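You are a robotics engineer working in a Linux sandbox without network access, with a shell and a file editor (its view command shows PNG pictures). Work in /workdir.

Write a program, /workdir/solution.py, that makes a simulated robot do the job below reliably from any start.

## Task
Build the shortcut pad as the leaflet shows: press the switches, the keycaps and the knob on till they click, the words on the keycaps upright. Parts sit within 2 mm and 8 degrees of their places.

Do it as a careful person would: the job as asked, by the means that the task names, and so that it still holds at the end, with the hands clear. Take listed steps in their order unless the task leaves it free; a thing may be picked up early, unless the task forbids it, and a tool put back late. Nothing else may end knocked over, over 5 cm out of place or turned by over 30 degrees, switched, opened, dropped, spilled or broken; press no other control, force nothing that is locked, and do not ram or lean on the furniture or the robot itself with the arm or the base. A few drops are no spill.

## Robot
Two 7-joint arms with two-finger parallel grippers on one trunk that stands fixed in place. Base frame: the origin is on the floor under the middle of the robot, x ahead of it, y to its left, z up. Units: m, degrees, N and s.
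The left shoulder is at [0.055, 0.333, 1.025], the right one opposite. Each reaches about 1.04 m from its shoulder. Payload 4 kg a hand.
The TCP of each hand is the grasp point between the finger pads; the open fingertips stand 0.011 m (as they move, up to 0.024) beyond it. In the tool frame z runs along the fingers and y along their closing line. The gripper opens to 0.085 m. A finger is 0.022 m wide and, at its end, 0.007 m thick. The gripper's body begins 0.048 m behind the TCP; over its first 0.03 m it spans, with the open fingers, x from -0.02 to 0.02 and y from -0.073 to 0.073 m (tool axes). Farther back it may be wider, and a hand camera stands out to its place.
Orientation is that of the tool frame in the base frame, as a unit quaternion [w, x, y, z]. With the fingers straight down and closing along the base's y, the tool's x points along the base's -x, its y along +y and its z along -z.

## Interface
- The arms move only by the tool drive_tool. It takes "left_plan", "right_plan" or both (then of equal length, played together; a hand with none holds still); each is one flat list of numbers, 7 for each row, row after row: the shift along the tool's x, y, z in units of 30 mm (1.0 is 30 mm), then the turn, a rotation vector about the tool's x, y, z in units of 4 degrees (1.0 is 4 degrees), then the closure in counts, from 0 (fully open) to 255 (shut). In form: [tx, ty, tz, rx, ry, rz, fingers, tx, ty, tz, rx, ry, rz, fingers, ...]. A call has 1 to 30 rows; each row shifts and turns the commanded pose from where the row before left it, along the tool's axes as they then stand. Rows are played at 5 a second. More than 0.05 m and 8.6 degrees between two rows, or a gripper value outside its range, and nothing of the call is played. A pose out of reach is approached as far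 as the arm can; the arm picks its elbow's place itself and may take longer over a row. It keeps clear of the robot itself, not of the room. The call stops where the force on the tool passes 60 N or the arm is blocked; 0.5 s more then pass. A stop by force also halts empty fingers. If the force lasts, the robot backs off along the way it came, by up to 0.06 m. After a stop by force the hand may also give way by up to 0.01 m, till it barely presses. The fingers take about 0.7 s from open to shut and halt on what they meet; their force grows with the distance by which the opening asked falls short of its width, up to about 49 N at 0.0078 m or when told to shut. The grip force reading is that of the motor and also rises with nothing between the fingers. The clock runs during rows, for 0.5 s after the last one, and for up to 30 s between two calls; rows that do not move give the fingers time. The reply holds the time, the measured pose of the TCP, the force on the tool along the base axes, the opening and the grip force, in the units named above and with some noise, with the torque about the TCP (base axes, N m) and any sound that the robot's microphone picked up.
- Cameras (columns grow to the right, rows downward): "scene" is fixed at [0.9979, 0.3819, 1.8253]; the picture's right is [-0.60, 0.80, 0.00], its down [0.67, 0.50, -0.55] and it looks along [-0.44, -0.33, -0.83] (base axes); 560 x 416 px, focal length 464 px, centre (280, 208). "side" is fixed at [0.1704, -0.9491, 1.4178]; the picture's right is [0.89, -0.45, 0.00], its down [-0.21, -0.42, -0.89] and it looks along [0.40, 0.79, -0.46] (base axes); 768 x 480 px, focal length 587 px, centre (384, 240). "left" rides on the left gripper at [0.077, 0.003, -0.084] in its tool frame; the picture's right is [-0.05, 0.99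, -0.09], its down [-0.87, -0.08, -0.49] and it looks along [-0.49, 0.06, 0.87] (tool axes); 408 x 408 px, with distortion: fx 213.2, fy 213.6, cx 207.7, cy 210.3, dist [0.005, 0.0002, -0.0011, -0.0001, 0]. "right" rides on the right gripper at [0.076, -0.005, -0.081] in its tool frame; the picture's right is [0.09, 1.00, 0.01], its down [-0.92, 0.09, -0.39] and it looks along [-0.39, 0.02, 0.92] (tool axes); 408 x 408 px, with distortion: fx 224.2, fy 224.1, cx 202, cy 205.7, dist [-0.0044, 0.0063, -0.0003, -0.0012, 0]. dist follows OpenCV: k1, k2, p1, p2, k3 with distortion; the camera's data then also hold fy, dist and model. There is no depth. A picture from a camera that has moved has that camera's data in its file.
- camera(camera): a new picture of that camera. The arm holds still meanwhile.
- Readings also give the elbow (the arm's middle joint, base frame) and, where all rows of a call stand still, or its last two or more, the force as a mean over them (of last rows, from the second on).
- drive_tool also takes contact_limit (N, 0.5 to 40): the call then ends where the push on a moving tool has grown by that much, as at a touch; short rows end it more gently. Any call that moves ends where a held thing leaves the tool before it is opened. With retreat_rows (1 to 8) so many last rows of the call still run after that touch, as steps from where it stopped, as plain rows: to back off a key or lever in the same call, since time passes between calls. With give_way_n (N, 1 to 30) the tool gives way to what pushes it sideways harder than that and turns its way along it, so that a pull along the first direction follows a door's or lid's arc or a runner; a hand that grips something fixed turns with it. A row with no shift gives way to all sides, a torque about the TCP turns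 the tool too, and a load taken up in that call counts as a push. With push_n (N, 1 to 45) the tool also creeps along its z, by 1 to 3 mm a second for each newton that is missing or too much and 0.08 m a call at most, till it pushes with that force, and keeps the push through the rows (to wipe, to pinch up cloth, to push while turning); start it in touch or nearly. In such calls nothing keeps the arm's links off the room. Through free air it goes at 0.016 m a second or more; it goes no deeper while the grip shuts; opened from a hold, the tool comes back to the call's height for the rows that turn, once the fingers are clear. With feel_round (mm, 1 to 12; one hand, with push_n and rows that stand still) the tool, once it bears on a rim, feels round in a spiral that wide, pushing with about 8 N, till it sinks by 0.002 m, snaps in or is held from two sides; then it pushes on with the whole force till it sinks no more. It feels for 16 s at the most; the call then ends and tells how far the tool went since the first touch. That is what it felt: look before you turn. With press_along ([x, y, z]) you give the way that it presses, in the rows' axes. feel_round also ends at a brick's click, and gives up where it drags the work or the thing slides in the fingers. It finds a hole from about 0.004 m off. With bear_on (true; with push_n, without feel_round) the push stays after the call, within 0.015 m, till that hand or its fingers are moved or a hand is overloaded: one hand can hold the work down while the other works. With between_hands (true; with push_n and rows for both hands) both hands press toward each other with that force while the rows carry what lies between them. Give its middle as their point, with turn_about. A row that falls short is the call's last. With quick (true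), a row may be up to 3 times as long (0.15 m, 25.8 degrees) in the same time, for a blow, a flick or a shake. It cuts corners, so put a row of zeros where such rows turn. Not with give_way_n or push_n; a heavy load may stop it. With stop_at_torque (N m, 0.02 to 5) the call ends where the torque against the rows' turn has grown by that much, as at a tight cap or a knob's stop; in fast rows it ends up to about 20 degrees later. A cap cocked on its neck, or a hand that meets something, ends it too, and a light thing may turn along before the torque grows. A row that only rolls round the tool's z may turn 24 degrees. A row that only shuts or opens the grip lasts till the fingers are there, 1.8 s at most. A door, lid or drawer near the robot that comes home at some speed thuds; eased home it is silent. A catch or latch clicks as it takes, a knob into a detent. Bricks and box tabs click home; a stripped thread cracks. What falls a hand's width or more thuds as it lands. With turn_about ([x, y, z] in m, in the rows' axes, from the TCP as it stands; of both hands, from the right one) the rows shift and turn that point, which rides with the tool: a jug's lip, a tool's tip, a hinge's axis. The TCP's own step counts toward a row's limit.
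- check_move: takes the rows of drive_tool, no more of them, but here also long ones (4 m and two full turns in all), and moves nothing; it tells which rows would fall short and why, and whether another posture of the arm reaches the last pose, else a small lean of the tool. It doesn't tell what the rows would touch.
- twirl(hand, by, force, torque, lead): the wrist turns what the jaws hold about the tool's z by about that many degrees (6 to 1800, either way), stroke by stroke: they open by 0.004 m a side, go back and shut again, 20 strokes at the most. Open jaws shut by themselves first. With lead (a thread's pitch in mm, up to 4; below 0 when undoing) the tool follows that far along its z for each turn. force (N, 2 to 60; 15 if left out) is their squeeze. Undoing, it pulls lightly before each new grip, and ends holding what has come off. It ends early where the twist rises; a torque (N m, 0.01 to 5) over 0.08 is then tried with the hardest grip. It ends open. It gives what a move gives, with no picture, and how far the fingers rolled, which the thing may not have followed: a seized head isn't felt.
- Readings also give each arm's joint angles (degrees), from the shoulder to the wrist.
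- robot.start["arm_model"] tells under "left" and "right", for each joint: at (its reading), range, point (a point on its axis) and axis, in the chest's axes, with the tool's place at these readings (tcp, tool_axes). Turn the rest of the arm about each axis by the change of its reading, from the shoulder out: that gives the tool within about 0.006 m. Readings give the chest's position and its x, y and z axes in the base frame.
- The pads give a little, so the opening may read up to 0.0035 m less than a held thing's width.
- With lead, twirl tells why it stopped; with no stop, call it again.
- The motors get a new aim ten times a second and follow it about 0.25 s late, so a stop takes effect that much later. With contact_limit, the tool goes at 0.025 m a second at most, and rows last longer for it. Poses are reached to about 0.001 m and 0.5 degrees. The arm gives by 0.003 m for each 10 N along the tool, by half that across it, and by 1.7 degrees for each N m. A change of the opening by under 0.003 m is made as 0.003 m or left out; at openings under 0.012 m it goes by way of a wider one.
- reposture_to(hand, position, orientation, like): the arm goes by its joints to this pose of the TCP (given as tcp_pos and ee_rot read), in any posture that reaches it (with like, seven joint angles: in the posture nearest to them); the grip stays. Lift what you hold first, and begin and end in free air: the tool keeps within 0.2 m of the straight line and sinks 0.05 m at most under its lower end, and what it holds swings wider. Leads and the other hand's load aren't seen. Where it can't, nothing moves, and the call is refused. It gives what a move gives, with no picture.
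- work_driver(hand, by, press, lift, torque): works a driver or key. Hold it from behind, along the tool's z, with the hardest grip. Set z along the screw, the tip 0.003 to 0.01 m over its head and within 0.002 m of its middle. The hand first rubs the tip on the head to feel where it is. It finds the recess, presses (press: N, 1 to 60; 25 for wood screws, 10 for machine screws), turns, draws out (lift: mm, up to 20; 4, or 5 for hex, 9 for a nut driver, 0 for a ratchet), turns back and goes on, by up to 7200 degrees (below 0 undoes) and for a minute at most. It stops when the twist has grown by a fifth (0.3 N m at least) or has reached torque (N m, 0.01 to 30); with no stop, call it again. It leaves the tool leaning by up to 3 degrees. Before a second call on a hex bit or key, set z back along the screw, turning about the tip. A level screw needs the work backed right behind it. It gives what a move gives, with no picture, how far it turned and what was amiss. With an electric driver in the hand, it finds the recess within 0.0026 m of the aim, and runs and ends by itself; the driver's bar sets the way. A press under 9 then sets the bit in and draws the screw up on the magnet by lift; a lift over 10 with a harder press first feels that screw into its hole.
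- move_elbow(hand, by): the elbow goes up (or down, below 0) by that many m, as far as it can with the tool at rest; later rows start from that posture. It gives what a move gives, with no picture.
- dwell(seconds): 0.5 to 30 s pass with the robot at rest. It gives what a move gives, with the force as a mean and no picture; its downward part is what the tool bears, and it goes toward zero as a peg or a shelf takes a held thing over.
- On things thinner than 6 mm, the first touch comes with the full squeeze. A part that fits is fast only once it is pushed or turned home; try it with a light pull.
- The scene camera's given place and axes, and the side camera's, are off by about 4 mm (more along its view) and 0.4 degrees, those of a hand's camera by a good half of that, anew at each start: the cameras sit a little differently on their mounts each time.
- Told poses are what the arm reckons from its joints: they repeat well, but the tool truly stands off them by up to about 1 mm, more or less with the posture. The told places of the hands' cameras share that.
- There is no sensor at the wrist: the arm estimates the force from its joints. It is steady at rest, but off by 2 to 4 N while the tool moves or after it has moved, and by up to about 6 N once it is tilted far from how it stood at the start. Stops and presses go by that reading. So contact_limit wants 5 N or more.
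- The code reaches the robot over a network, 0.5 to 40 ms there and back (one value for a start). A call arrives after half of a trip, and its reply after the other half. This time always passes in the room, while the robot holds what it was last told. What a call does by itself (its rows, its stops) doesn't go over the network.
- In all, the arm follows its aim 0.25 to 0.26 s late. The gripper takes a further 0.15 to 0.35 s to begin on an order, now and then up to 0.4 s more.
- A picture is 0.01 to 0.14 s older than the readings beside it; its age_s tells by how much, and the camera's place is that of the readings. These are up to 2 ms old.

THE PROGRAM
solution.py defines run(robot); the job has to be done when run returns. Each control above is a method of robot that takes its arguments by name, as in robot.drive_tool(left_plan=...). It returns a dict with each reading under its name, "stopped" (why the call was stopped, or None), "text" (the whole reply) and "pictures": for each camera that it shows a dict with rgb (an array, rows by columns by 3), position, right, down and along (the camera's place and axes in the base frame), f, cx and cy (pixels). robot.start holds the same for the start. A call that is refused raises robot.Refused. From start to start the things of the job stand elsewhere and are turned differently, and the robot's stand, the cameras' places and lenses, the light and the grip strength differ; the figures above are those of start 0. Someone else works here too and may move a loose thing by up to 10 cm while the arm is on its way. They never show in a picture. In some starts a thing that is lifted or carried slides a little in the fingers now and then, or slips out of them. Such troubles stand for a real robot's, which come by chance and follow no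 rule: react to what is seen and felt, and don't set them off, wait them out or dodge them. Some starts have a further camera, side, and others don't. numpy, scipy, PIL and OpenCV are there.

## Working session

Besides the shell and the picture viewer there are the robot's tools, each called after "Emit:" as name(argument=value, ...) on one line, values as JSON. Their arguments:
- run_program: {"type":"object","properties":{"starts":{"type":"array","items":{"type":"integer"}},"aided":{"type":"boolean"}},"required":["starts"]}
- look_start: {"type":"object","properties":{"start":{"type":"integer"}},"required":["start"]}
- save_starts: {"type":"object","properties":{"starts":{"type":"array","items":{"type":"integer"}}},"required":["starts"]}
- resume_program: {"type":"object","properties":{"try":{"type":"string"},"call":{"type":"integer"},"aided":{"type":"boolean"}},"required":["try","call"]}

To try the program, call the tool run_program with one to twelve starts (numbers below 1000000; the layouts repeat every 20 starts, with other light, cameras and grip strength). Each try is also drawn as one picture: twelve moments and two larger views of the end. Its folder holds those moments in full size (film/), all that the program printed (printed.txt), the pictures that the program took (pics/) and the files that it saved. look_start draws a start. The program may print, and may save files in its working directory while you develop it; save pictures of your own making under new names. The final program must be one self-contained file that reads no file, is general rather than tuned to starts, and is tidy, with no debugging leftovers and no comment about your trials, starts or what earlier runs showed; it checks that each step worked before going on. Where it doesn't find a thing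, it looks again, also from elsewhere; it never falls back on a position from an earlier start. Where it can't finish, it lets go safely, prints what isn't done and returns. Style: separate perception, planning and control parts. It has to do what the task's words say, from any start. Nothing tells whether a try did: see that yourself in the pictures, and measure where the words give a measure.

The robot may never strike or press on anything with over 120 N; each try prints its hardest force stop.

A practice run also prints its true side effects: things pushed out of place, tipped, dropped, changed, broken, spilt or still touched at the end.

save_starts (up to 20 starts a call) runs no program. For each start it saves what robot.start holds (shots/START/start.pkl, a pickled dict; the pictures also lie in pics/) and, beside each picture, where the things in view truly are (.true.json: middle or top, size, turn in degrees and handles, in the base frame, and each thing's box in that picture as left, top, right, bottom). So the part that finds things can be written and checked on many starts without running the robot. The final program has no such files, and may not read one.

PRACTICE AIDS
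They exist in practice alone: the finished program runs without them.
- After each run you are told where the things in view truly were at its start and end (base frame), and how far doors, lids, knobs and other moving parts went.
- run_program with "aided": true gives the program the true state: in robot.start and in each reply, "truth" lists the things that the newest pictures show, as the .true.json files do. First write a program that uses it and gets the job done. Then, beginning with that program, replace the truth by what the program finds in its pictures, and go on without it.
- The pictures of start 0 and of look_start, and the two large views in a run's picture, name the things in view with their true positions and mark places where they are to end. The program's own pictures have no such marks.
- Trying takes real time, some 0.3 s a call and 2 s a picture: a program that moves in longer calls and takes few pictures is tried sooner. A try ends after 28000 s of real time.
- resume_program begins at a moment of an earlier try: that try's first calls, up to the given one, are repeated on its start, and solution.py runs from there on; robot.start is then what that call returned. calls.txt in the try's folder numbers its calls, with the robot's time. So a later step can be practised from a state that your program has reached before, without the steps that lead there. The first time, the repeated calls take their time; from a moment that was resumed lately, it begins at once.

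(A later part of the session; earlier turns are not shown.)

View /workdir/pics/h.png

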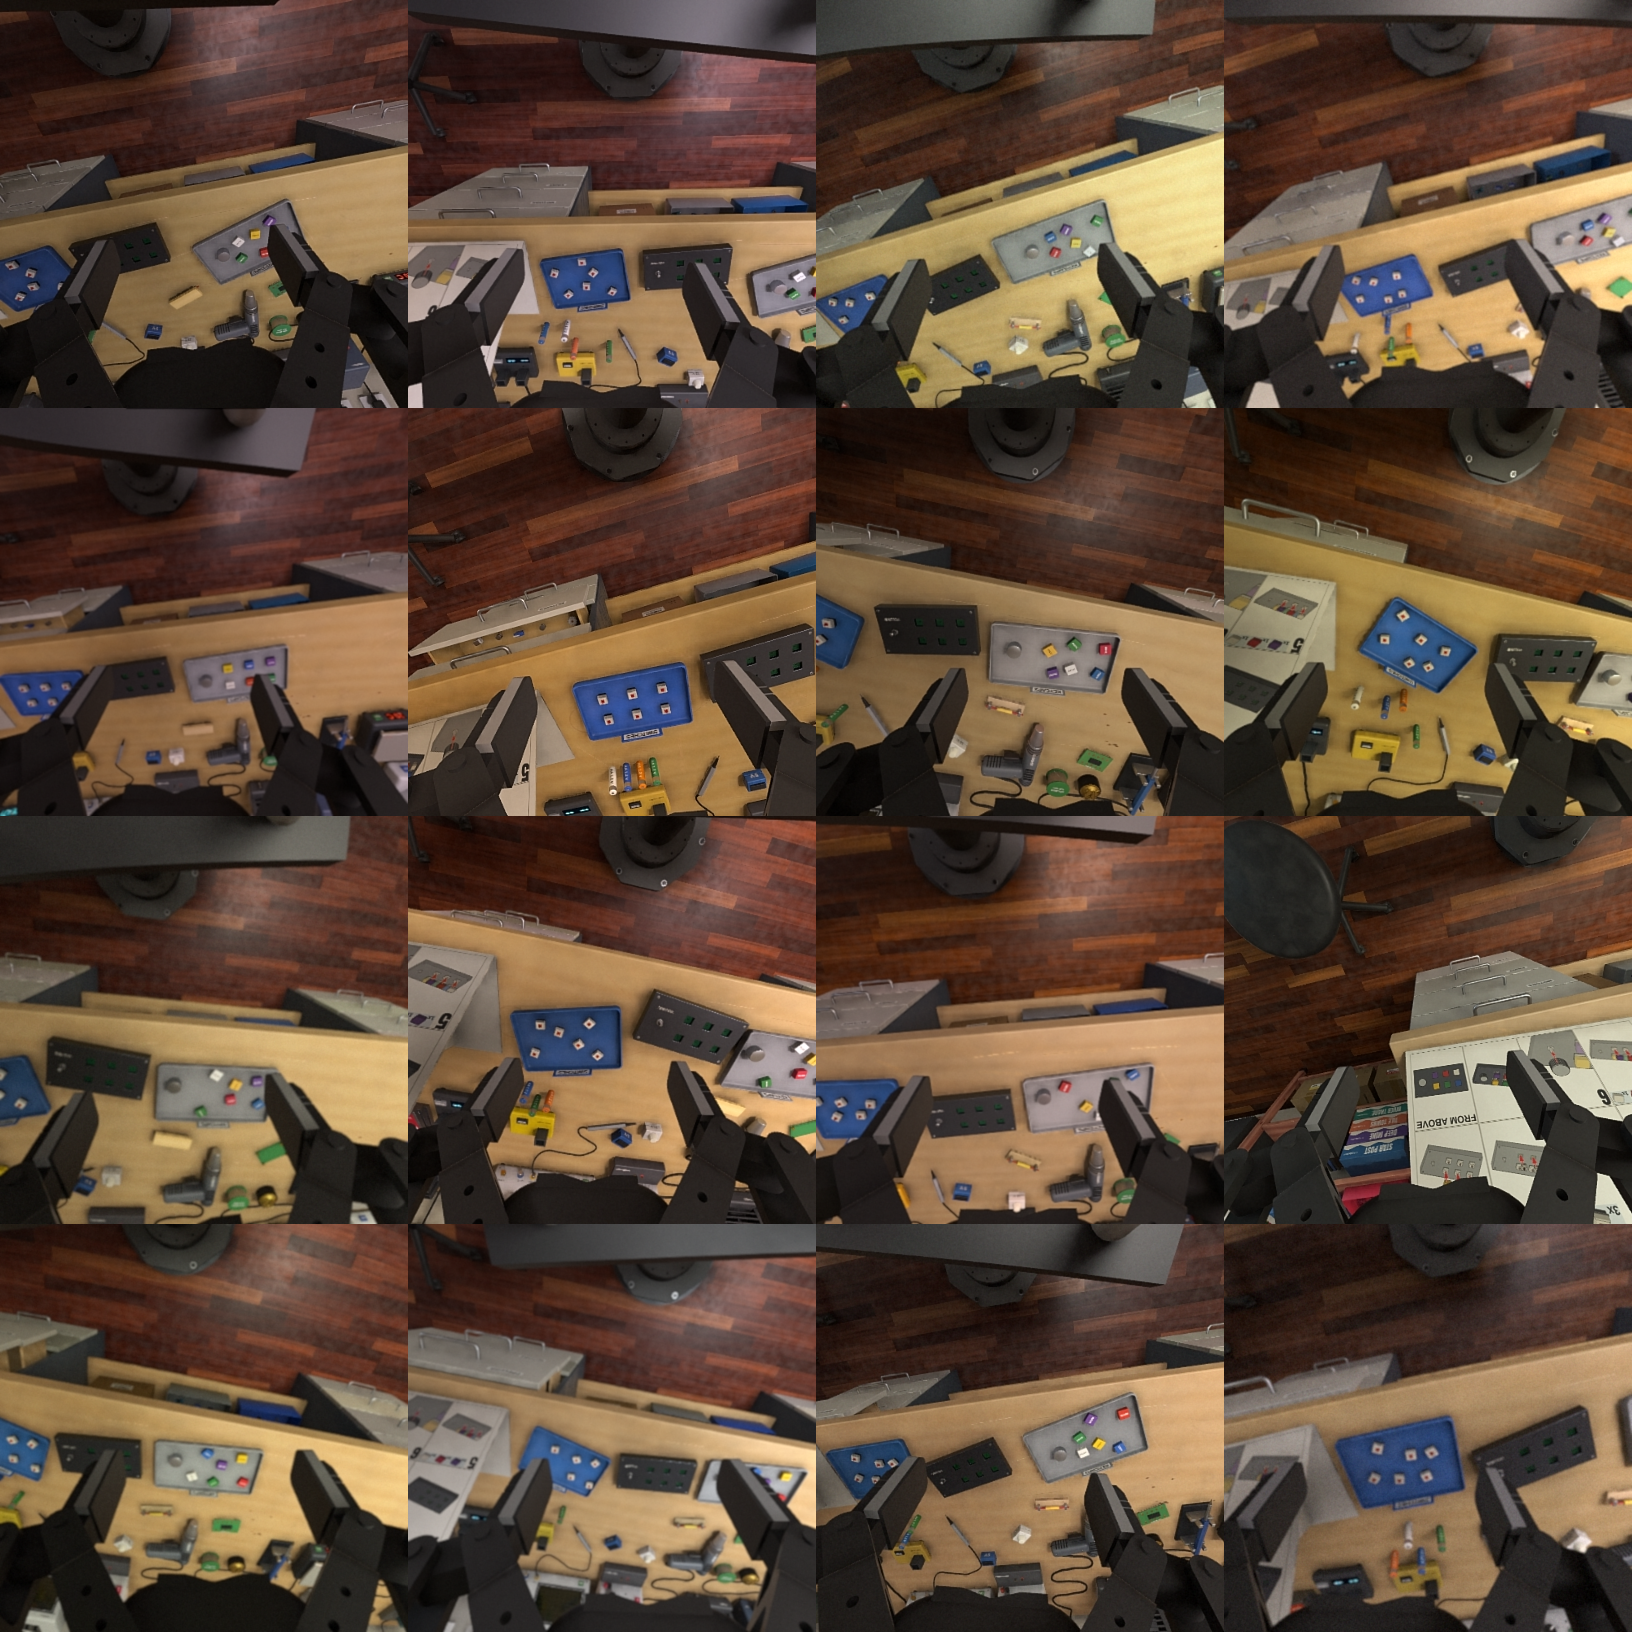

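```bash
cd /workdir
python3 - <<'E'
import pickle, json, numpy as np
for s in range(20):
    d=pickle.load(open(f'shots/{s}/start.pkl','rb'))
    th={}
    for c in d['pictures']:
        for x in json.load(open(f'shots/{s}/pics/000_{c}.true.json'))['things']: th[(x['name'],tuple(x['centre']))]=x
    sh={'L':np.array([0.06,0.33]),'R':np.array([0.06,-0.33])}
    def rr(f):
        P=np.array([x['centre'][:2] for k,x in th.items() if f(k[0])])
        return ' '.join('%s %.2f-%.2f'%(h,np.linalg.norm(P-sh[h],axis=1).min(),np.linalg.norm(P-sh[h],axis=1).max()) for h in 'LR')
    print(s,'sw',rr(lambda n:n=='key switch'),'| case',rr(lambda n:'case' in n),'| caps',rr(lambda n:n.endswith('keycap')),'| knob',rr(lambda n:'knob' in n))
E
cat > solution.py <<'E'
import numpy as np, pickle, time
from scipy.spatial.transform import Rotation as Rot
R0=np.diag([-1.,1.,-1.])
def Rz(a): return Rot.from_euler('z',a,degrees=True).as_matrix()
class A:
    def __init__(s,robot): s.r=robot; s.last=robot.start; s.g={'left':0,'right':0}
    def pose(s,h):
        q=s.last[h+'_ee_rot']; return np.array(s.last[h+'_tcp_pos'],float),Rot.from_quat([q[1],q[2],q[3],q[0]]).as_matrix()
    def go(s,h,p,R,step=0.04,**k):
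        p0,Ra=s.pose(h); rv=Rot.from_matrix(Ra.T@R).as_rotvec(degrees=True)
        n=int(max(1,np.ceil(np.linalg.norm(p-p0)/step),np.ceil(np.linalg.norm(rv)/8)))
        rows=[];Rc=Ra
        for i in range(n):
            rows.append(list(Rc.T@(p-p0)/n/0.03)+list(rv/n/4)+[s.g[h]]); Rc=Rc@Rot.from_rotvec(rv/n,degrees=True).as_matrix()
        for i in range(0,n,30):
            s.last=s.r.drive_tool(**{h+'_plan':[float(v) for r in rows[i:i+30] for v in r]},**k)
        p1,R1=s.pose(h)
        print('go',h,np.round(p,4),'err mm',np.round((p1-p)*1000,2),'deg',np.round(Rot.from_matrix(R1@R.T).as_rotvec(degrees=True),2),s.last['stopped'],s.last[h+'_joint angles'],list(s.last.get('pictures',{})),s.last['time'])
def run(robot):
    a=A(robot); T=robot.start['truth']; print(T if not isinstance(T,list) else T[:2])
    if isinstance(T,dict): T=[x for v in T.values() for x in (v if isinstance(v,list) else v['things'])]
    f=lambda n:[x for x in T if x['name']==n][0]
    case=f('shortcut pad case'); z=case['foot_top_z'][0]
    for h,names in (('right',['switch tray','shortcut pad case']),('left',['keycap tray','shortcut pad case'])):
        p0,Rs=a.pose(h)
        for n in names:
            c=np.array(f(n)['centre']); yaw=f(n)['yaw']+90
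            for hh,tilt,dx in ((0.12,0,0.02),(0.05,0,0.03),(0.065,-25,0.07)):
                R=Rz(yaw)@Rot.from_euler('y',-tilt,degrees=True).as_matrix()@R0
                a.go(h,np.r_[c[:2],z+hh]+Rz(yaw)@[dx,0,0],R)
                r=robot.camera(camera=h)
        print(a.last['text']); print(r['text']); print(r.keys())
        a.go(h,p0,Rs)
    print(robot.check_move(left_plan=[0,0,0,0,0,-15,0,0,0,0,0,0,45,0,-20,0,0,0,0,0,0]))
E
```

```text
0 sw L 0.68-0.77 R 0.57-0.67 | case L 0.56-0.56 R 0.69-0.69 | caps L 0.49-0.57 R 0.87-0.94 | knob L 0.55-0.55 R 0.86-0.86
1 sw L 0.78-0.89 R 0.61-0.68 | case L 0.66-0.66 R 0.68-0.68 | caps L 0.45-0.53 R 0.74-0.83 | knob L 0.53-0.53 R 0.73-0.73
2 sw L 0.70-0.80 R 0.64-0.72 | case L 0.60-0.60 R 0.73-0.73 | caps L 0.51-0.57 R 0.86-0.96 | knob L 0.56-0.56 R 0.84-0.84
3 sw L 0.85-0.93 R 0.49-0.59 | case L 0.74-0.74 R 0.60-0.60 | caps L 0.63-0.71 R 0.74-0.84 | knob L 0.69-0.69 R 0.70-0.70
4 sw L 0.71-0.83 R 0.45-0.52 | case L 0.59-0.59 R 0.53-0.53 | caps L 0.51-0.61 R 0.70-0.82 | knob L 0.56-0.56 R 0.65-0.65
5 sw L 0.70-0.77 R 0.62-0.73 | case L 0.65-0.65 R 0.78-0.78 | caps L 0.53-0.62 R 0.86-1.00 | knob L 0.57-0.57 R 0.85-0.85
6 sw L 0.78-0.90 R 0.47-0.58 | case L 0.70-0.70 R 0.58-0.58 | caps L 0.57-0.65 R 0.69-0.80 | knob L 0.62-0.62 R 0.66-0.66
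7 sw L 0.65-0.75 R 0.53-0.61 | case L 0.56-0.56 R 0.66-0.66 | caps L 0.35-0.44 R 0.75-0.85 | knob L 0.45-0.45 R 0.76-0.76
8 sw L 0.73-0.81 R 0.48-0.57 | case L 0.63-0.63 R 0.59-0.59 | caps L 0.50-0.58 R 0.72-0.84 | knob L 0.57-0.57 R 0.71-0.71
9 sw L 0.73-0.85 R 0.44-0.51 | case L 0.62-0.62 R 0.49-0.49 | caps L 0.47-0.55 R 0.63-0.75 | knob L 0.58-0.58 R 0.63-0.63
10 sw L 0.73-0.84 R 0.48-0.57 | case L 0.63-0.63 R 0.55-0.55 | caps L 0.47-0.56 R 0.68-0.77 | knob L 0.55-0.55 R 0.65-0.65
11 sw L 0.81-0.89 R 0.51-0.57 | case L 0.76-0.76 R 0.64-0.64 | caps L 0.53-0.64 R 0.69-0.80 | knob L 0.63-0.63 R 0.71-0.71
12 sw L 0.84-0.93 R 0.41-0.50 | case L 0.77-0.77 R 0.52-0.52 | caps L 0.58-0.67 R 0.63-0.72 | knob L 0.67-0.67 R 0.61-0.61
13 sw L 0.77-0.87 R 0.57-0.63 | case L 0.67-0.67 R 0.64-0.64 | caps L 0.50-0.57 R 0.72-0.83 | knob L 0.57-0.57 R 0.70-0.70
14 sw L 0.75-0.83 R 0.40-0.47 | case L 0.63-0.63 R 0.50-0.50 | caps L 0.49-0.55 R 0.64-0.77 | knob L 0.51-0.51 R 0.60-0.60
15 sw L 0.83-0.93 R 0.45-0.54 | case L 0.77-0.77 R 0.57-0.57 | caps L 0.62-0.68 R 0.64-0.74 | knob L 0.66-0.66 R 0.61-0.61
16 sw L 0.70-0.81 R 0.58-0.65 | case L 0.64-0.64 R 0.71-0.71 | caps L 0.50-0.57 R 0.80-0.90 | knob L 0.57-0.57 R 0.79-0.79
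17 sw L 0.67-0.78 R 0.57-0.64 | case L 0.57-0.57 R 0.67-0.67 | caps L 0.47-0.53 R 0.79-0.90 | knob L 0.52-0.52 R 0.78-0.78
18 sw L 0.71-0.82 R 0.50-0.58 | case L 0.59-0.59 R 0.58-0.58 | caps L 0.42-0.48 R 0.69-0.82 | knob L 0.48-0.48 R 0.67-0.67
19 sw L 0.73-0.85 R 0.46-0.57 | case L 0.65-0.65 R 0.60-0.60 | caps L 0.48-0.59 R 0.72-0.85 | knob L 0.60-0.60 R 0.71-0.71
```

Emit:
run_program(starts=[17], aided=true)

```text
start 17: the program ran to its end; ended at 23 s after 27 calls; force stops 0; side effects: none; picture: runs/003_start17/film.png
truly, at the start (base frame, m): shortcut pad case middle [0.582, 0.089, 0.868], turned -80.0 degrees; key switch middle [0.647, -0.067, 0.865], turned -84.0 degrees; key switch middle [0.653, -0.116, 0.865], turned -84.0 degrees; key switch middle [0.658, -0.164, 0.865], turned -84.0 degrees; key switch middle [0.601, -0.072, 0.865], turned -84.0 degrees; key switch middle [0.606, -0.121, 0.865], turned -84.0 degrees; key switch middle [0.612, -0.17, 0.865], turned -84.0 degrees; blue keycap middle [0.531, 0.349, 0.861], turned -80.0 degrees; green keycap middle [0.575, 0.406, 0.861], turned -80.0 degrees; yellow keycap middle [0.54, 0.302, 0.861], turned -80.0 degrees; white keycap middle [0.591, 0.311, 0.861], turned -80.0 degrees; red keycap middle [0.583, 0.359, 0.861], turned -80.0 degrees; purple keycap middle [0.523, 0.397, 0.861], turned -80.0 degrees; volume knob middle [0.577, 0.254, 0.864], turned -80.0 degrees; switch tray middle [0.632, -0.118, 0.867], turned -84.0 degrees; keycap tray middle [0.564, 0.326, 0.866], turned -80.0 degrees
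truly, at the end (base frame, m): shortcut pad case middle [0.582, 0.089, 0.868], turned -80.0 degrees; key switch middle [0.647, -0.067, 0.865], turned -84.0 degrees; key switch middle [0.653, -0.116, 0.865], turned -84.0 degrees; key switch middle [0.658, -0.164, 0.865], turned -84.0 degrees; key switch middle [0.601, -0.072, 0.865], turned -84.0 degrees; key switch middle [0.606, -0.121, 0.865], turned -84.0 degrees; key switch middle [0.612, -0.17, 0.865], turned -84.0 degrees; blue keycap middle [0.531, 0.349, 0.861], turned -80.0 degrees; green keycap middle [0.575, 0.406, 0.861], turned -80.0 degrees; yellow keycap middle [0.54, 0.302, 0.861], turned -80.0 degrees; white keycap middle [0.591, 0.311, 0.861], turned -80.0 degrees; red keycap middle [0.583, 0.359, 0.861], turned -80.0 degrees; purple keycap middle [0.523, 0.397, 0.861], turned -80.0 degrees; volume knob middle [0.577, 0.254, 0.864], turned -80.0 degrees; switch tray middle [0.632, -0.118, 0.867], turned -84.0 degrees; keycap tray middle [0.564, 0.326, 0.866], turned -80.0 degrees
d would fall short': 'row 2, 3 (row 2: joint 6, 7 at its end (1 is at the shoulder); short by 0.002 m and 45.0 degrees; no clear posture reaches the last pose from here)', 'truth': [{'name': 'shortcut pad case', 'centre': [0.582, 0.089, 0.868], 'size': [0.176, 0.094, 0.032], 'yaw': -80.0, 'tilt': 0, 'foot_top_z': [0.852, 0.884]}, {'name': 'key switch', 'centre': [0.647, -0.067, 0.865], 'size': [0.017, 0.017, 0.017], 'yaw': -84.0, 'tilt': 0, 'foot_top_z': [0.856, 0.873]}, {'name': 'key switch', 'centre': [0.653, -0.116, 0.865], 'size': [0.017, 0.017, 0.017], 'yaw': -84.0, 'tilt': 0, 'foot_top_z': [0.856, 0.873]}, {'name': 'key switch', 'centre': [0.658, -0.164, 0.865], 'size': [0.017, 0.017, 0.017], 'yaw': -84.0, 'tilt': 0,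 'foot_top_z': [0.856, 0.873]}, {'name': 'key switch', 'centre': [0.601, -0.072, 0.865], 'size': [0.017, 0.017, 0.017], 'yaw': -84.0, 'tilt': 0, 'foot_top_z': [0.856, 0.873]}, {'name': 'key switch', 'centre': [0.606, -0.121, 0.865], 'size': [0.017, 0.017, 0.017], 'yaw': -84.0, 'tilt': 0, 'foot_top_z': [0.856, 0.873]}, {'name': 'key switch', 'centre': [0.612, -0.17, 0.865], 'size': [0.017, 0.017, 0.017], 'yaw': -84.0, 'tilt': 0, 'foot_top_z': [0.856, 0.873]}, {'name': 'blue keycap', 'centre': [0.531, 0.349, 0.861], 'size': [0.02, 0.02, 0.011], 'yaw': -80.0, 'tilt': 0, 'foot_top_z': [0.856, 0.867]}, {'name': 'green keycap', 'centre': [0.575, 0.406, 0.861], 'size': [0.02, 0.02, 0.011], 'yaw': -80.0, 'tilt': 0, 'foot_top_z': [0.856, 0.867]}, {'name': 'yellow keycap', 'centre': [0.54, 0.302, 0.861], 'size': [0.02, 0.02, 0.011], 'yaw': -80.0, 'tilt': 0, 'foot_top_z': [0.856, 0.867]}, {'name': 'white keycap', 'centre': [0.591, 0.311, 0.861], 'size': [0.02, 0.02, 0.011], 'yaw': -80.0, 'tilt': 0, 'foot_top_z': [0.856, 0.867]}, {'name': 'red keycap', 'centre': [0.583, 0.359, 0.861], 'size': [0.02, 0.02, 0.011], 'yaw': -80.0, 'tilt': 0, 'foot_top_z': [0.856, 0.867]}, {'name': 'purple keycap', 'centre': [0.523, 0.397, 0.861], 'size': [0.02, 0.02, 0.011], 'yaw': -80.0, 'tilt': 0, 'foot_top_z': [0.856, 0.867]}, {'name': 'volume knob', 'centre': [0.577, 0.254, 0.864], 'size': [0.027, 0.027, 0.017], 'yaw': -80.0, 'tilt': 0, 'foot_top_z': [0.856, 0.873]}, {'name': 'switch tray', 'centre': [0.632, -0.118, 0.867], 'size': [0.183, 0.126, 0.03], 'yaw': -84.0, 'tilt': 0, 'foot_top_z': [0.852, 0.882]}, {'name': 'keycap tray', 'centre': [0.564, 0.326, 0.866], 'size': [0.232, 0.136, 0.029], 'yaw': -80.0, 'tilt': 0, 'foot_top_z': [0.852, 0.881]}], 'pictures': {}}
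```

```bash
cd /workdir/runs/003_start17; ls . pics film | head -90 | tr '\n' ' '; cut -c1-420 printed.txt | head -70; head -5 calls.txt | cut -c1-200
```

```text
.: calls.txt film film.png pics printed.txt solution.py  film: 00_0s.png 01_0s.png 02_6s.png 03_6s.png 04_11s.png 05_11s.png 06_18s.png 07_18s.png 08_23s.png 09_23s.png 10_23s.png 11_23s.png  pics: 000_left.json 000_left.png 000_right.json 000_right.png 000_scene.json 000_scene.png 000_side.json 000_side.png 002_right.json 002_right.png 004_right.json 004_right.png 006_right.json 006_right.png 009_right.json 009_right.png 011_right.json 011_right.png 013_right.json 013_right.png 017_left.json 017_left.png 019_left.json 019_left.png 021_left.json 021_left.png 024_left.json 024_left.png 026_left.json 026_left.png 028_left.json 028_left.png [{'name': 'shortcut pad case', 'centre': [0.582, 0.089, 0.868], 'size': [0.176, 0.094, 0.032], 'yaw': -80.0, 'tilt': 0, 'foot_top_z': [0.852, 0.884]}, {'name': 'key switch', 'centre': [0.647, -0.067, 0.865], 'size': [0.017, 0.017, 0.017], 'yaw': -84.0, 'tilt': 0, 'foot_top_z': [0.856, 0.873]}]
go right [ 0.6519 -0.1159  0.972 ] err mm [-0.09 -0.09 -0.1 ] deg [ 0.09  0.46 -0.04] None [8.5, 52.9, -35.5, 43.5, 27.3, 89.8, 154.0] [] 2.0
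go right [ 0.6618 -0.1149  0.902 ] err mm [-0.04  0.16  0.1 ] deg [ 0.01 -0.23 -0.04] None [7.4, 56.1, -34.5, 50.3, 28.7, 79.9, 152.3] [] 2.9
go right [ 0.7016 -0.1107  0.917 ] err mm [-22.72  -2.12  -8.5 ] deg [  1.59 -14.69  -0.14] None [16.9, 73.4, -31.9, 6.3, 28.4, 111.1, 164.9] [] 4.2
go right [0.6017 0.0925 0.972 ] err mm [-1.   -0.27 -0.4 ] deg [-0.45 -0.15  0.33] None [36.6, 67.3, -29.5, 7.4, 28.8, 106.4, 150.1] [] 5.9
go right [0.6115 0.0942 0.902 ] err mm [-0.44  0.69  0.1 ] deg [ 0.11  0.01 -0.13] None [32.6, 67.1, -30.2, 22.5, 27.6, 93.1, 146.2] [] 6.9
go right [0.6509 0.1012 0.917 ] err mm [-35.44  -7.46 -14.4 ] deg [  4.43 -21.85  -0.14] None [35.7, 74.1, -28.4, 4.3, 26.0, 104.2, 151.8] [] 8.0
time: 8.0
left_tcp_pos: [0.4069, 0.2149, 1.1194]
left_ee_rot: [0.001, 0.002, 1.0, 0.0]
left_ft_force: [0.4, 0.5, 0.2]
left_torque: [-0.09, 0.18, 0.13]
left_opening: 0.0851
left_grasp_force: 0.1
left_joint angles: [0.1, 8.0, -21.3, 84.9, 2.9, 87.5, 158.8]
left_elbow: [0.116, 0.3361, 1.4419]
right_tcp_pos: [0.6155, 0.0937, 0.9026]
right_ee_rot: [-0.024, -0.087, 0.996, 0.003]
right_ft_force: [1.6, -0.4, -0.6]
right_torque: [0.05, 0.18, -0.12]
right_opening: 0.0851
right_grasp_force: 0.0
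right_joint angles: [35.7, 74.1, -28.4, 4.3, 26.0, 104.2, 151.8]
right_elbow: [0.3921, -0.0989, 1.143]
right hand out of reach, approached as far as the arm can: row 1 (row 1: joint 4 at its end (1 is at the shoulder); short by 0.007 m and 4.0 degrees)
right joints allow a turn about the tool's z of: [320.0, -20.0]
chest position: [-0.0001, -0.0001, 1.0247]
chest axes: [[1.0, 0.0, 0.0], [0.0, 1.0, 0.0], [0.0, 0.0, 1.0]]
head pan, tilt: [10.6, 48.1]
taken
dict_keys(['stopped', 'text', 'taken', 'truth', 'pictures'])
go right [ 0.4348 -0.1499  1.1031] err mm [-1.6  0.9  1.3] deg [0.23 0.11 0.  ] None [-0.7, 17.5, -37.0, 78.6, 10.2, 87.3, 144.5] [] 11.2
go left [0.5837 0.3295 0.972 ] err mm [ 0.6   0.23 -0.6 ] deg [ 0.07  0.47 -0.13] None [-8.2, 33.7, -14.2, 75.0, 8.2, 72.7, 163.9] [] 13.1
go left [0.5935 0.3312 0.902 ] err mm [-0.14 -0.71  0.7 ] deg [-0.3  -0.49 -0.13] None [-8.6, 38.2, -14.2, 80.6, 9.5, 62.0, 163.0] [] 14.0
go left [0.6329 0.3382 0.917 ] err mm [0.46 0.74 0.  ] deg [-0.05 -0.06  0.36] None [-4.7, 68.0, -12.8, 20.1, 7.1, 116.9, 168.8] [] 15.6
go left [0.6017 0.0925 0.972 ] err mm [-0.7  -0.77 -1.1 ] deg [0.46 0.04 0.21] None [18.3, 43.1, -12.6, 57.6, 9.1, 80.5, 140.7] [] 17.6
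go left [0.6115 0.0942 0.902 ] err mm [0.36 0.09 0.4 ] deg [-0.36  0.2  -0.36] None [16.8, 47.2, -13.1, 62.6, 9.7, 71.3, 141.5] [] 18.5
go left [0.6509 0.1012 0.917 ] err mm [-10.04  -1.36  -4.6 ] deg [ 0.93 -5.98 -0.21] None [16.8, 74.1, -14.5, 4.6, 4.3, 117.9, 148.9] [] 20.3
time: 20.3
left_tcp_pos: [0.6409, 0.0998, 0.9124]
left_ee_rot: [-0.164, -0.084, 0.983, -0.015]
left_ft_force: [-0.4, -0.1, 0.0]
left_torque: [0.09, -0.09, -0.02]
left_opening: 0.0851
left_grasp_force: 0.0
left_joint angles: [16.8, 74.1, -14.5, 4.6, 4.3, 117.9, 148.9]
left_elbow: [0.4489, 0.2181, 1.141]
left hand out of reach, approached as far as the arm can: row 4 (row 4: joint 6 at its end (1 is at the shoulder); short by 0.011 m and 6.0 degrees)
right_tcp_pos: [0.4336, -0.1488, 1.1043]
right_ee_rot: [-0.002, 0.0, 1.0, 0.001]
right_ft_force: [0.6, -1.5, -0.2]
right_torque: [0.19, -0.05, -0.2]
right_opening: 0.0851
right_grasp_force: 0.1
right_joint angles: [-0.5, 17.6, -37.0, 78.5, 10.3, 87.4, 144.4]
right_elbow: [0.183, -0.3379, 1.427]
left joints allow a turn about the tool's z of: [20.0, -320.0]
chest position: [-0.0001, -0.0001, 1.0247]
chest axes: [[1.0, 0.0, 0.0], [0.0, 1.0, 0.0], [0.0, 0.0, 1.0]]
head pan, tilt: [10.6, 48.1]
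taken
dict_keys(['stopped', 'text', 'taken', 'truth', 'pictures'])
go left [0.4069 0.2148 1.1194] err mm [-1.5 -1.8  0.3] deg [ 0.11 -0.23  0.34] None [2.6, 7.6, -18.8, 85.2, 2.6, 87.4, 158.5] [] 23.3
{'stopped': None, 'text': 'left hand would fall short: row 2, 3 (row 2: joint 6, 7 at its end (1 is at the shoulder); short by 0.002 m and 45.0 degrees; no clear posture reaches the last pose from here)', 'left hand would fall short': 'row 2, 3 (row 2: joint 6, 7 at its end (1 is at the shoulder); short by 0.002 m and 45.0 degrees; no clear posture reaches the last pose from here)', 'truth': [{'name': 'shortcut pad c
1 2.0 s drive_tool
2 2.0 s camera
3 2.9 s drive_tool
4 2.9 s camera
5 4.2 s drive_tool
```

```bash
cd /workdir; cat > mont.py <<'E'
import sys,cv2,numpy as np
# usage: mont.py out cols scale files...
def mont(ims,cols,scale=1,out=None):
    ims=[cv2.imread(i) if isinstance(i,str) else i for i in ims]
    ims=[i if i.ndim==3 else cv2.cvtColor(i,cv2.COLOR_GRAY2BGR) for i in ims]
    ims=[cv2.resize(i,None,fx=scale,fy=scale,interpolation=cv2.INTER_CUBIC if scale>1 else cv2.INTER_AREA) for i in ims]
    H=max(i.shape[0] for i in ims);W=max(i.shape[1] for i in ims)
    rows=(len(ims)+cols-1)//cols
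    M=np.zeros((rows*H,cols*W,3),np.uint8)
    for k,i in enumerate(ims): M[k//cols*H:k//cols*H+i.shape[0],k%cols*W:k%cols*W+i.shape[1]]=i
    if out: cv2.imwrite(out,M)
    return M
if __name__=='__main__': mont(sys.argv[4:],int(sys.argv[2]),float(sys.argv[3]),sys.argv[1])
E
P=runs/003_start17/pics; python3 mont.py pics/a.png 2 2 $P/004_right.png $P/011_right.png $P/019_left.png $P/021_left.png
```

```text
(no output)
```

View /workdir/pics/a.png

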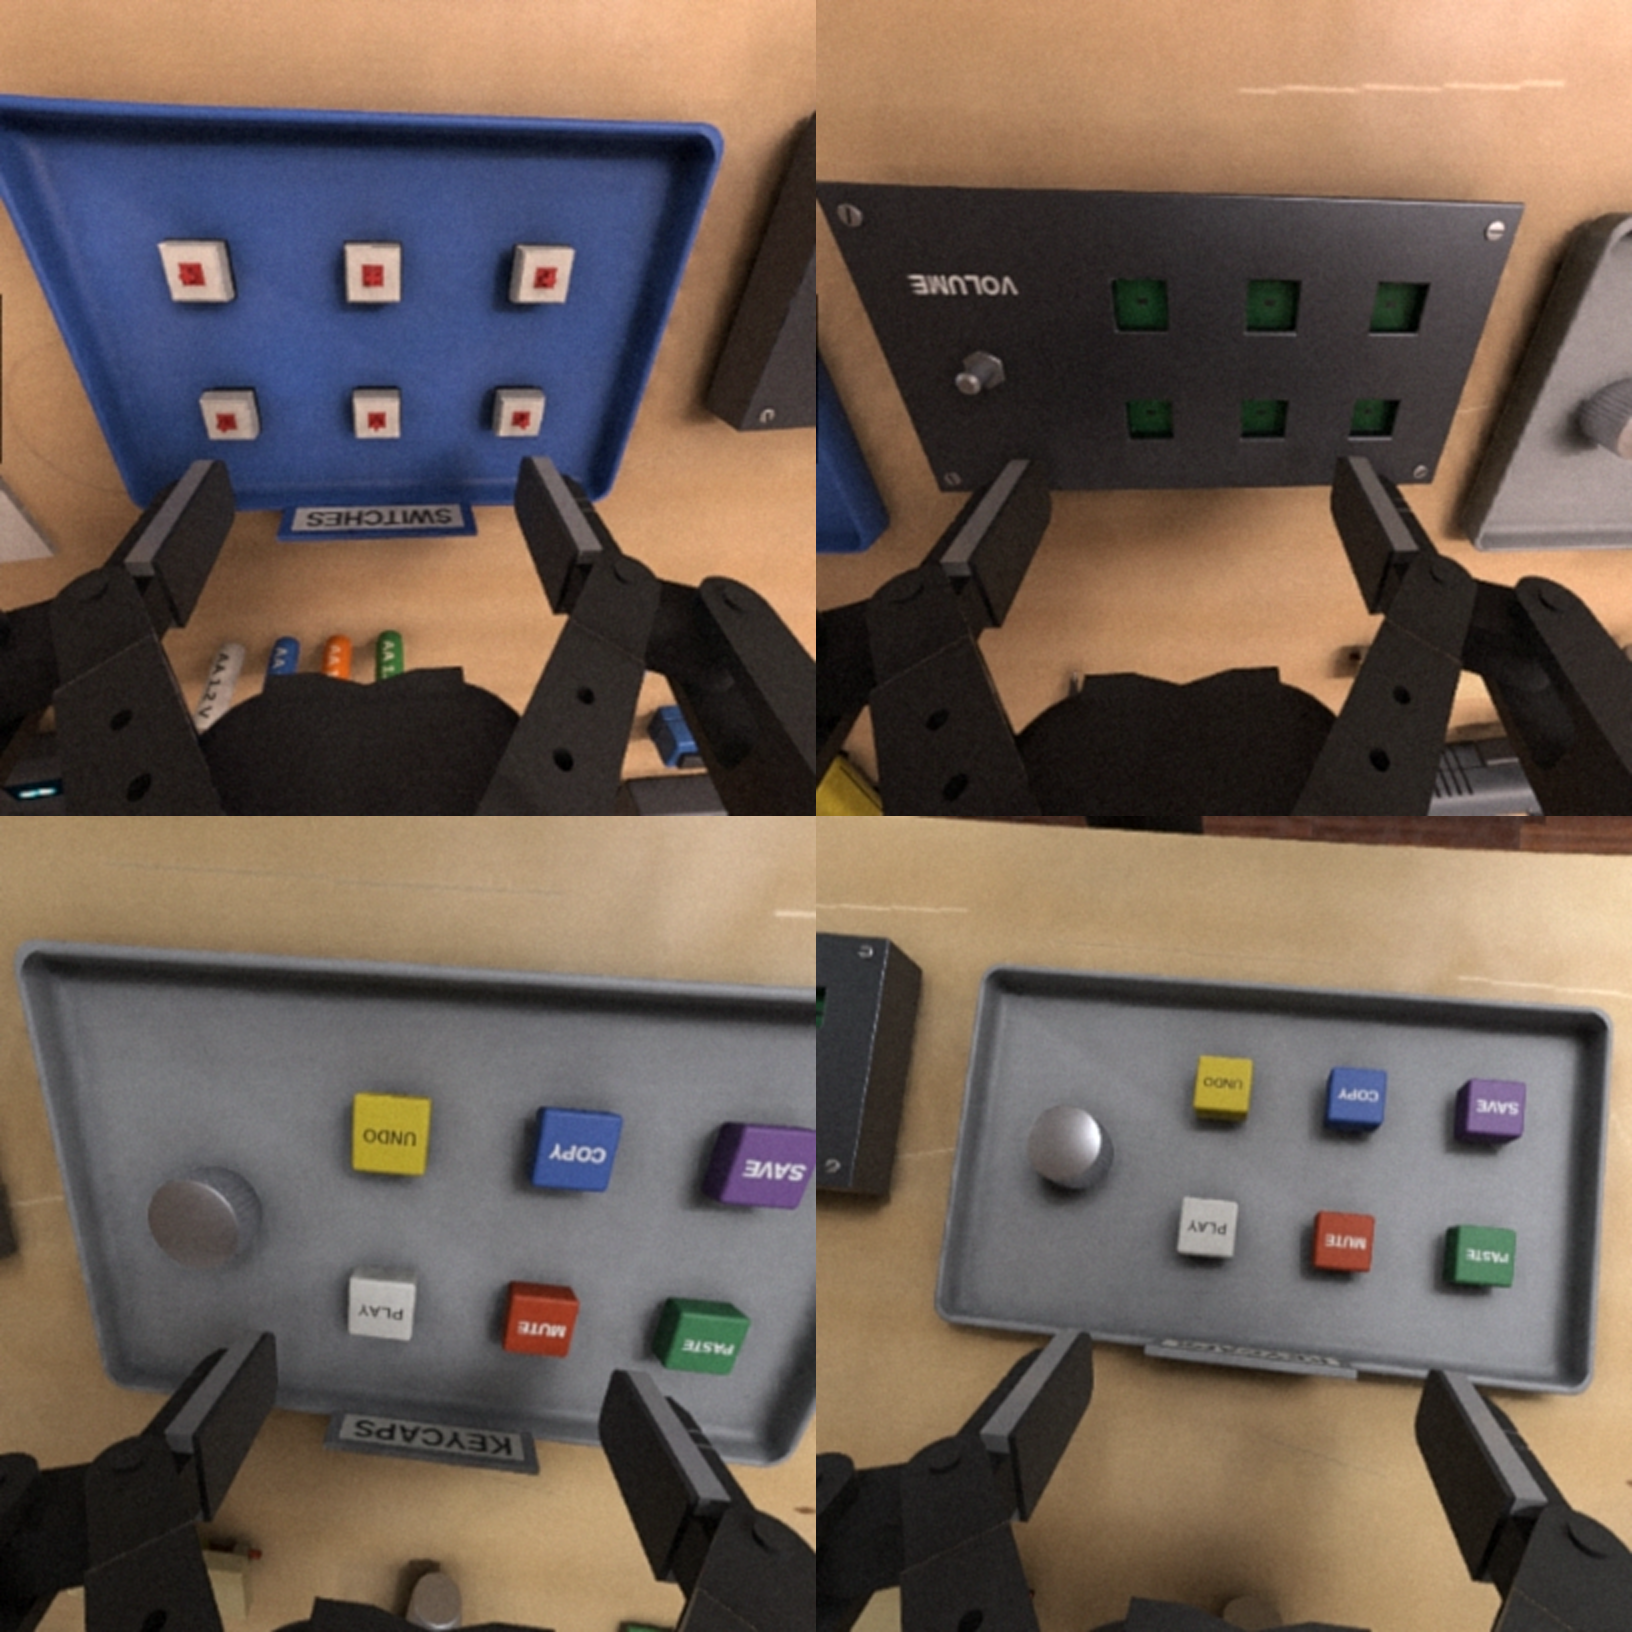

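```bash
cd /workdir
cat > exp_base.py <<'E'
import numpy as np, pickle, time
from scipy.spatial.transform import Rotation as Rot
R0=np.diag([-1.,1.,-1.])
def Rz(a): return Rot.from_euler('z',a,degrees=True).as_matrix()
class A:
    def __init__(s,robot): s.r=robot; s.last=robot.start; s.g={'left':0,'right':0}; s.yaw={'left':0,'right':0}; s.shots=[]
    def pose(s,h):
        q=s.last[h+'_ee_rot']; return np.array(s.last[h+'_tcp_pos'],float),Rot.from_quat([q[1],q[2],q[3],q[0]]).as_matrix()
    def drive(s,h,rows,**k):
        for i in range(0,len(rows),30):
            s.last=s.r.drive_tool(**{h+'_plan':[float(v) for r in rows[i:i+30] for v in r]},**k)
        return s.last
    def go(s,h,p,yaw,step=0.03,quiet=False,**k):
        p=np.array(p,float); p0,Ra=s.pose(h); y0=s.yaw[h]; R=Rz(yaw)@R0
        n=int(max(1,np.ceil(np.linalg.norm(p-p0)/step),np.ceil(abs(yaw-y0)/8)))
        rows=[];Rc=Ra
        for i in range(n):
            Rn=Rz(y0+(yaw-y0)*(i+1)/n)@R0
            rows.append(list(Rc.T@(p-p0)/n/0.03)+list(Rot.from_matrix(Rc.T@Rn).as_rotvec(degrees=True)/4)+[s.g[h]]); Rc=Rn
        s.drive(h,rows,**k); s.yaw[h]=yaw
        if not quiet: s.rep(h,p,R,'go')
    def rep(s,h,p,R,tag):
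        p1,R1=s.pose(h)
        print(tag,h[0],np.round(p,4),'err',np.round((p1-p)*1000,2),np.round(Rot.from_matrix(R1@R.T).as_rotvec(degrees=True),2),'F',s.last[h+'_ft_force'],'op',s.last[h+'_opening'],s.last[h+'_grasp_force'],s.last['stopped'],s.last['time'])
    def grip(s,h,c,n=1):
        s.g[h]=c; s.drive(h,[[0]*6+[c]]*n); print('grip',c,s.last[h+'_opening'],s.last[h+'_grasp_force'],s.pose(h)[0],s.last['time'])
    def shot(s,h,tag=''):
        r=s.r.camera(camera=h); s.shots.append(dict(tag=tag,hand=h,pic=r['pictures'][h],pose=s.pose(h),opening=s.last[h+'_opening'],truth=r.get('truth'))); pickle.dump(s.shots,open('shots.pkl','wb'))
        return r
    def extra(s):
        base=('time','left_','right_','chest','head')
        print('   >>',[l for l in s.last['text'].split('\n') if not l.startswith(base)],[k for k in s.last if not k.startswith(base) and k not in('text','truth','pictures','stopped')])
E
cp exp_base.py solution.py; cat >> solution.py <<'E'
def run(robot):
    a=A(robot); T=robot.start['truth']
    f=lambda n:[x for x in T if x['name']==n][0]
    case=f('shortcut pad case'); z=case['foot_top_z'][0]; c=np.array(case['centre']); y=case['yaw']+90
    h='left'
    a.go('right',[0.35,-0.3,1.15],0)
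    p=np.r_[c[:2],z+0.07]
    a.go(h,p,y)
    for i in range(2):
        a.drive(h,[[0]*7]); a.rep(h,p,Rz(y)@R0,'zero')
    for i in range(3): a.go(h,p,y)
    for i in range(4):
        a.drive(h,[[0.3/30,0,0,0,0,0,0]]); a.rep(h,p,Rz(y)@R0,'nudge')
    for yaw in (0,60,120,180,240,290):
        for hh,dx in ((0.055,0.05),(0.11,0.03)):
            a.go(h,np.r_[c[:2],z+hh]+Rz(yaw+y)@[dx,0,0],yaw+y)
            a.drive(h,[[0]*7]); a.shot(h,'cal')
    a.go(h,p,y)
    for g in (60,120,150,170,180,190,200,210,255):
        a.grip(h,g)
        if g in (150,255): a.shot(h,'fingers')
    q=np.r_[c[:2],z+0.07]+Rz(y)@[-0.07,0,0]
    a.go(h,q,y); a.go(h,np.r_[q[:2],z+0.035],y)
    a.go(h,np.r_[q[:2],z+0.015],y,step=0.001,contact_limit=6); a.extra()
    a.last=robot.dwell(seconds=0.5); a.rep(h,q*[1,1,0]+[0,0,z],Rz(y)@R0,'touch')
    a.go(h,q,y)
    print(a.last['text'])
E
```

```text
(no output)
```

Emit:
run_program(starts=[17], aided=true)

```text
start 17: the program ran to its end; ended at 63 s after 65 calls; force stops 0; side effects: none; picture: runs/004_start17/film.png
truly, at the start (base frame, m): shortcut pad case middle [0.582, 0.089, 0.868], turned -80.0 degrees; key switch middle [0.647, -0.067, 0.865], turned -84.0 degrees; key switch middle [0.653, -0.116, 0.865], turned -84.0 degrees; key switch middle [0.658, -0.164, 0.865], turned -84.0 degrees; key switch middle [0.601, -0.072, 0.865], turned -84.0 degrees; key switch middle [0.606, -0.121, 0.865], turned -84.0 degrees; key switch middle [0.612, -0.17, 0.865], turned -84.0 degrees; blue keycap middle [0.531, 0.349, 0.861], turned -80.0 degrees; green keycap middle [0.575, 0.406, 0.861], turned -80.0 degrees; yellow keycap middle [0.54, 0.302, 0.861], turned -80.0 degrees; white keycap middle [0.591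, 0.311, 0.861], turned -80.0 degrees; red keycap middle [0.583, 0.359, 0.861], turned -80.0 degrees; purple keycap middle [0.523, 0.397, 0.861], turned -80.0 degrees; volume knob middle [0.577, 0.254, 0.864], turned -80.0 degrees; switch tray middle [0.632, -0.118, 0.867], turned -84.0 degrees; keycap tray middle [0.564, 0.326, 0.866], turned -80.0 degrees
truly, at the end (base frame, m): shortcut pad case middle [0.582, 0.089, 0.868], turned -80.0 degrees; key switch middle [0.647, -0.067, 0.865], turned -84.0 degrees; key switch middle [0.653, -0.116, 0.865], turned -84.0 degrees; key switch middle [0.658, -0.164, 0.865], turned -84.0 degrees; key switch middle [0.601, -0.072, 0.865], turned -84.0 degrees; key switch middle [0.606, -0.121, 0.865], turned -84.0 degrees; key switch middle [0.612, -0.17, 0.865], turned -84.0 degrees; blue keycap middle [0.531, 0.349, 0.861], turned -80.0 degrees; green keycap middle [0.575, 0.406, 0.861], turned -80.0 degrees; yellow keycap middle [0.54, 0.302, 0.861], turned -80.0 degrees; white keycap middle [0.591, 0.311, 0.861], turned -80.0 degrees; red keycap middle [0.583, 0.359, 0.861], turned -80.0 degrees; purple keycap middle [0.523, 0.397, 0.861], turned -80.0 degrees; volume knob middle [0.577, 0.254, 0.864], turned -80.0 degrees; switch tray middle [0.632, -0.118, 0.867], turned -84.0 degrees; keycap tray middle [0.564, 0.326, 0.866], turned -80.0 degrees
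.1 None 34.6
go l [0.597 0.063 0.962] err [-0.9  -0.02 -0.1 ] [-0.02 -0.26 -0.26] F [2.0, -0.7, -2.0] op 0.0851 0.1 None 36.3
go l [0.582 0.089 0.922] err [ 0.   0.2 -0.6] [-0.21 -0.25 -0.13] F [1.1, 0.6, -0.5] op 0.0851 0.0 None 45.5
grip 60 0.0653 0.0 [0.5821 0.0894 0.9214] 46.6
grip 120 0.0451 0.0 [0.5821 0.0894 0.9214] 47.7
grip 150 0.0352 0.1 [0.5821 0.0894 0.9214] 48.8
grip 170 0.0285 0.1 [0.5821 0.0894 0.9214] 49.9
grip 180 0.0253 0.0 [0.5821 0.0894 0.9214] 51.1
grip 190 0.0211 0.0 [0.5821 0.0894 0.9214] 52.4
grip 200 0.0184 0.1 [0.5821 0.0894 0.9214] 53.6
grip 210 0.0152 0.0 [0.5821 0.0894 0.9214] 54.8
grip 255 0.0 63.4 [0.5821 0.0894 0.9214] 55.9
go l [0.5131 0.0768 0.922 ] err [-0.06 -0.64  0.  ] [ 0.21  0.25 -0.02] F [1.3, 0.7, -0.6] op 0.0 63.5 None 57.1
go l [0.5131 0.0768 0.887 ] err [-0.06  0.66 -0.8 ] [-0.21 -0.25 -0.02] F [-0.4, 0.6, 0.8] op 0.0 63.4 None 58.0
go l [0.5131 0.0768 0.867 ] err [0.14 0.36 9.7 ] [ 0.2   0.36 -0.02] F [-0.1, -0.1, 1.7] op 0.0 63.9 stopped in row 15 (left hand): the force on the tool changed by as much as was asked; the commanded pose now lies on the row's line, as far along as the tool got 61.4
   >> ["left joints allow a turn about the tool's z of: [80.0, -360.0]", "stopped in row 15 (left hand): the force on the tool changed by as much as was asked; the commanded pose now lies on the row's line, as far along as the tool got"] ["left joints allow a turn about the tool's z of", 'stopped in row 15 (left hand)']
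touch l [0.5131 0.0768 0.852 ] err [ 0.24  0.26 24.7 ] [ 0.2   0.36 -0.02] F [-0.2, 0.0, 1.4] op 0.0 63.6 None 62.4
go l [0.5131 0.0768 0.922 ] err [-0.26  1.06  0.  ] [-0.21 -0.25 -0.02] F [0.8, 1.5, -1.8] op 0.0 63.5 None 63.3
time: 63.3
left_tcp_pos: [0.5128, 0.0779, 0.922]
left_ee_rot: [0.002, -0.087, 0.996, -0.002]
left_ft_force: [0.8, 1.5, -1.8]
left_torque: [-0.05, 0.04, 0.01]
left_opening: 0.0
left_grasp_force: 63.5
left_joint angles: [18.1, 35.7, -18.3, 82.1, 11.8, 63.8, 131.7]
left_elbow: [0.293, 0.2601, 1.368]
right_tcp_pos: [0.3497, -0.3002, 1.1496]
right_ee_rot: [0.0, 0.0, 1.0, 0.0]
right_ft_force: [0.8, -0.2, -1.1]
right_torque: [0.01, -0.03, -0.12]
right_opening: 0.0851
right_grasp_force: 0.1
right_joint angles: [-9.5, -2.8, -14.1, 90.1, -0.7, 92.6, 175.5]
right_elbow: [0.0369, -0.3321, 1.4449]
left joints allow a turn about the tool's z of: [80.0, -360.0]
chest position: [-0.0001, -0.0001, 1.0247]
chest axes: [[1.0, 0.0, 0.0], [0.0, 1.0, 0.0], [0.0, 0.0, 1.0]]
head pan, tilt: [10.6, 48.1]
```

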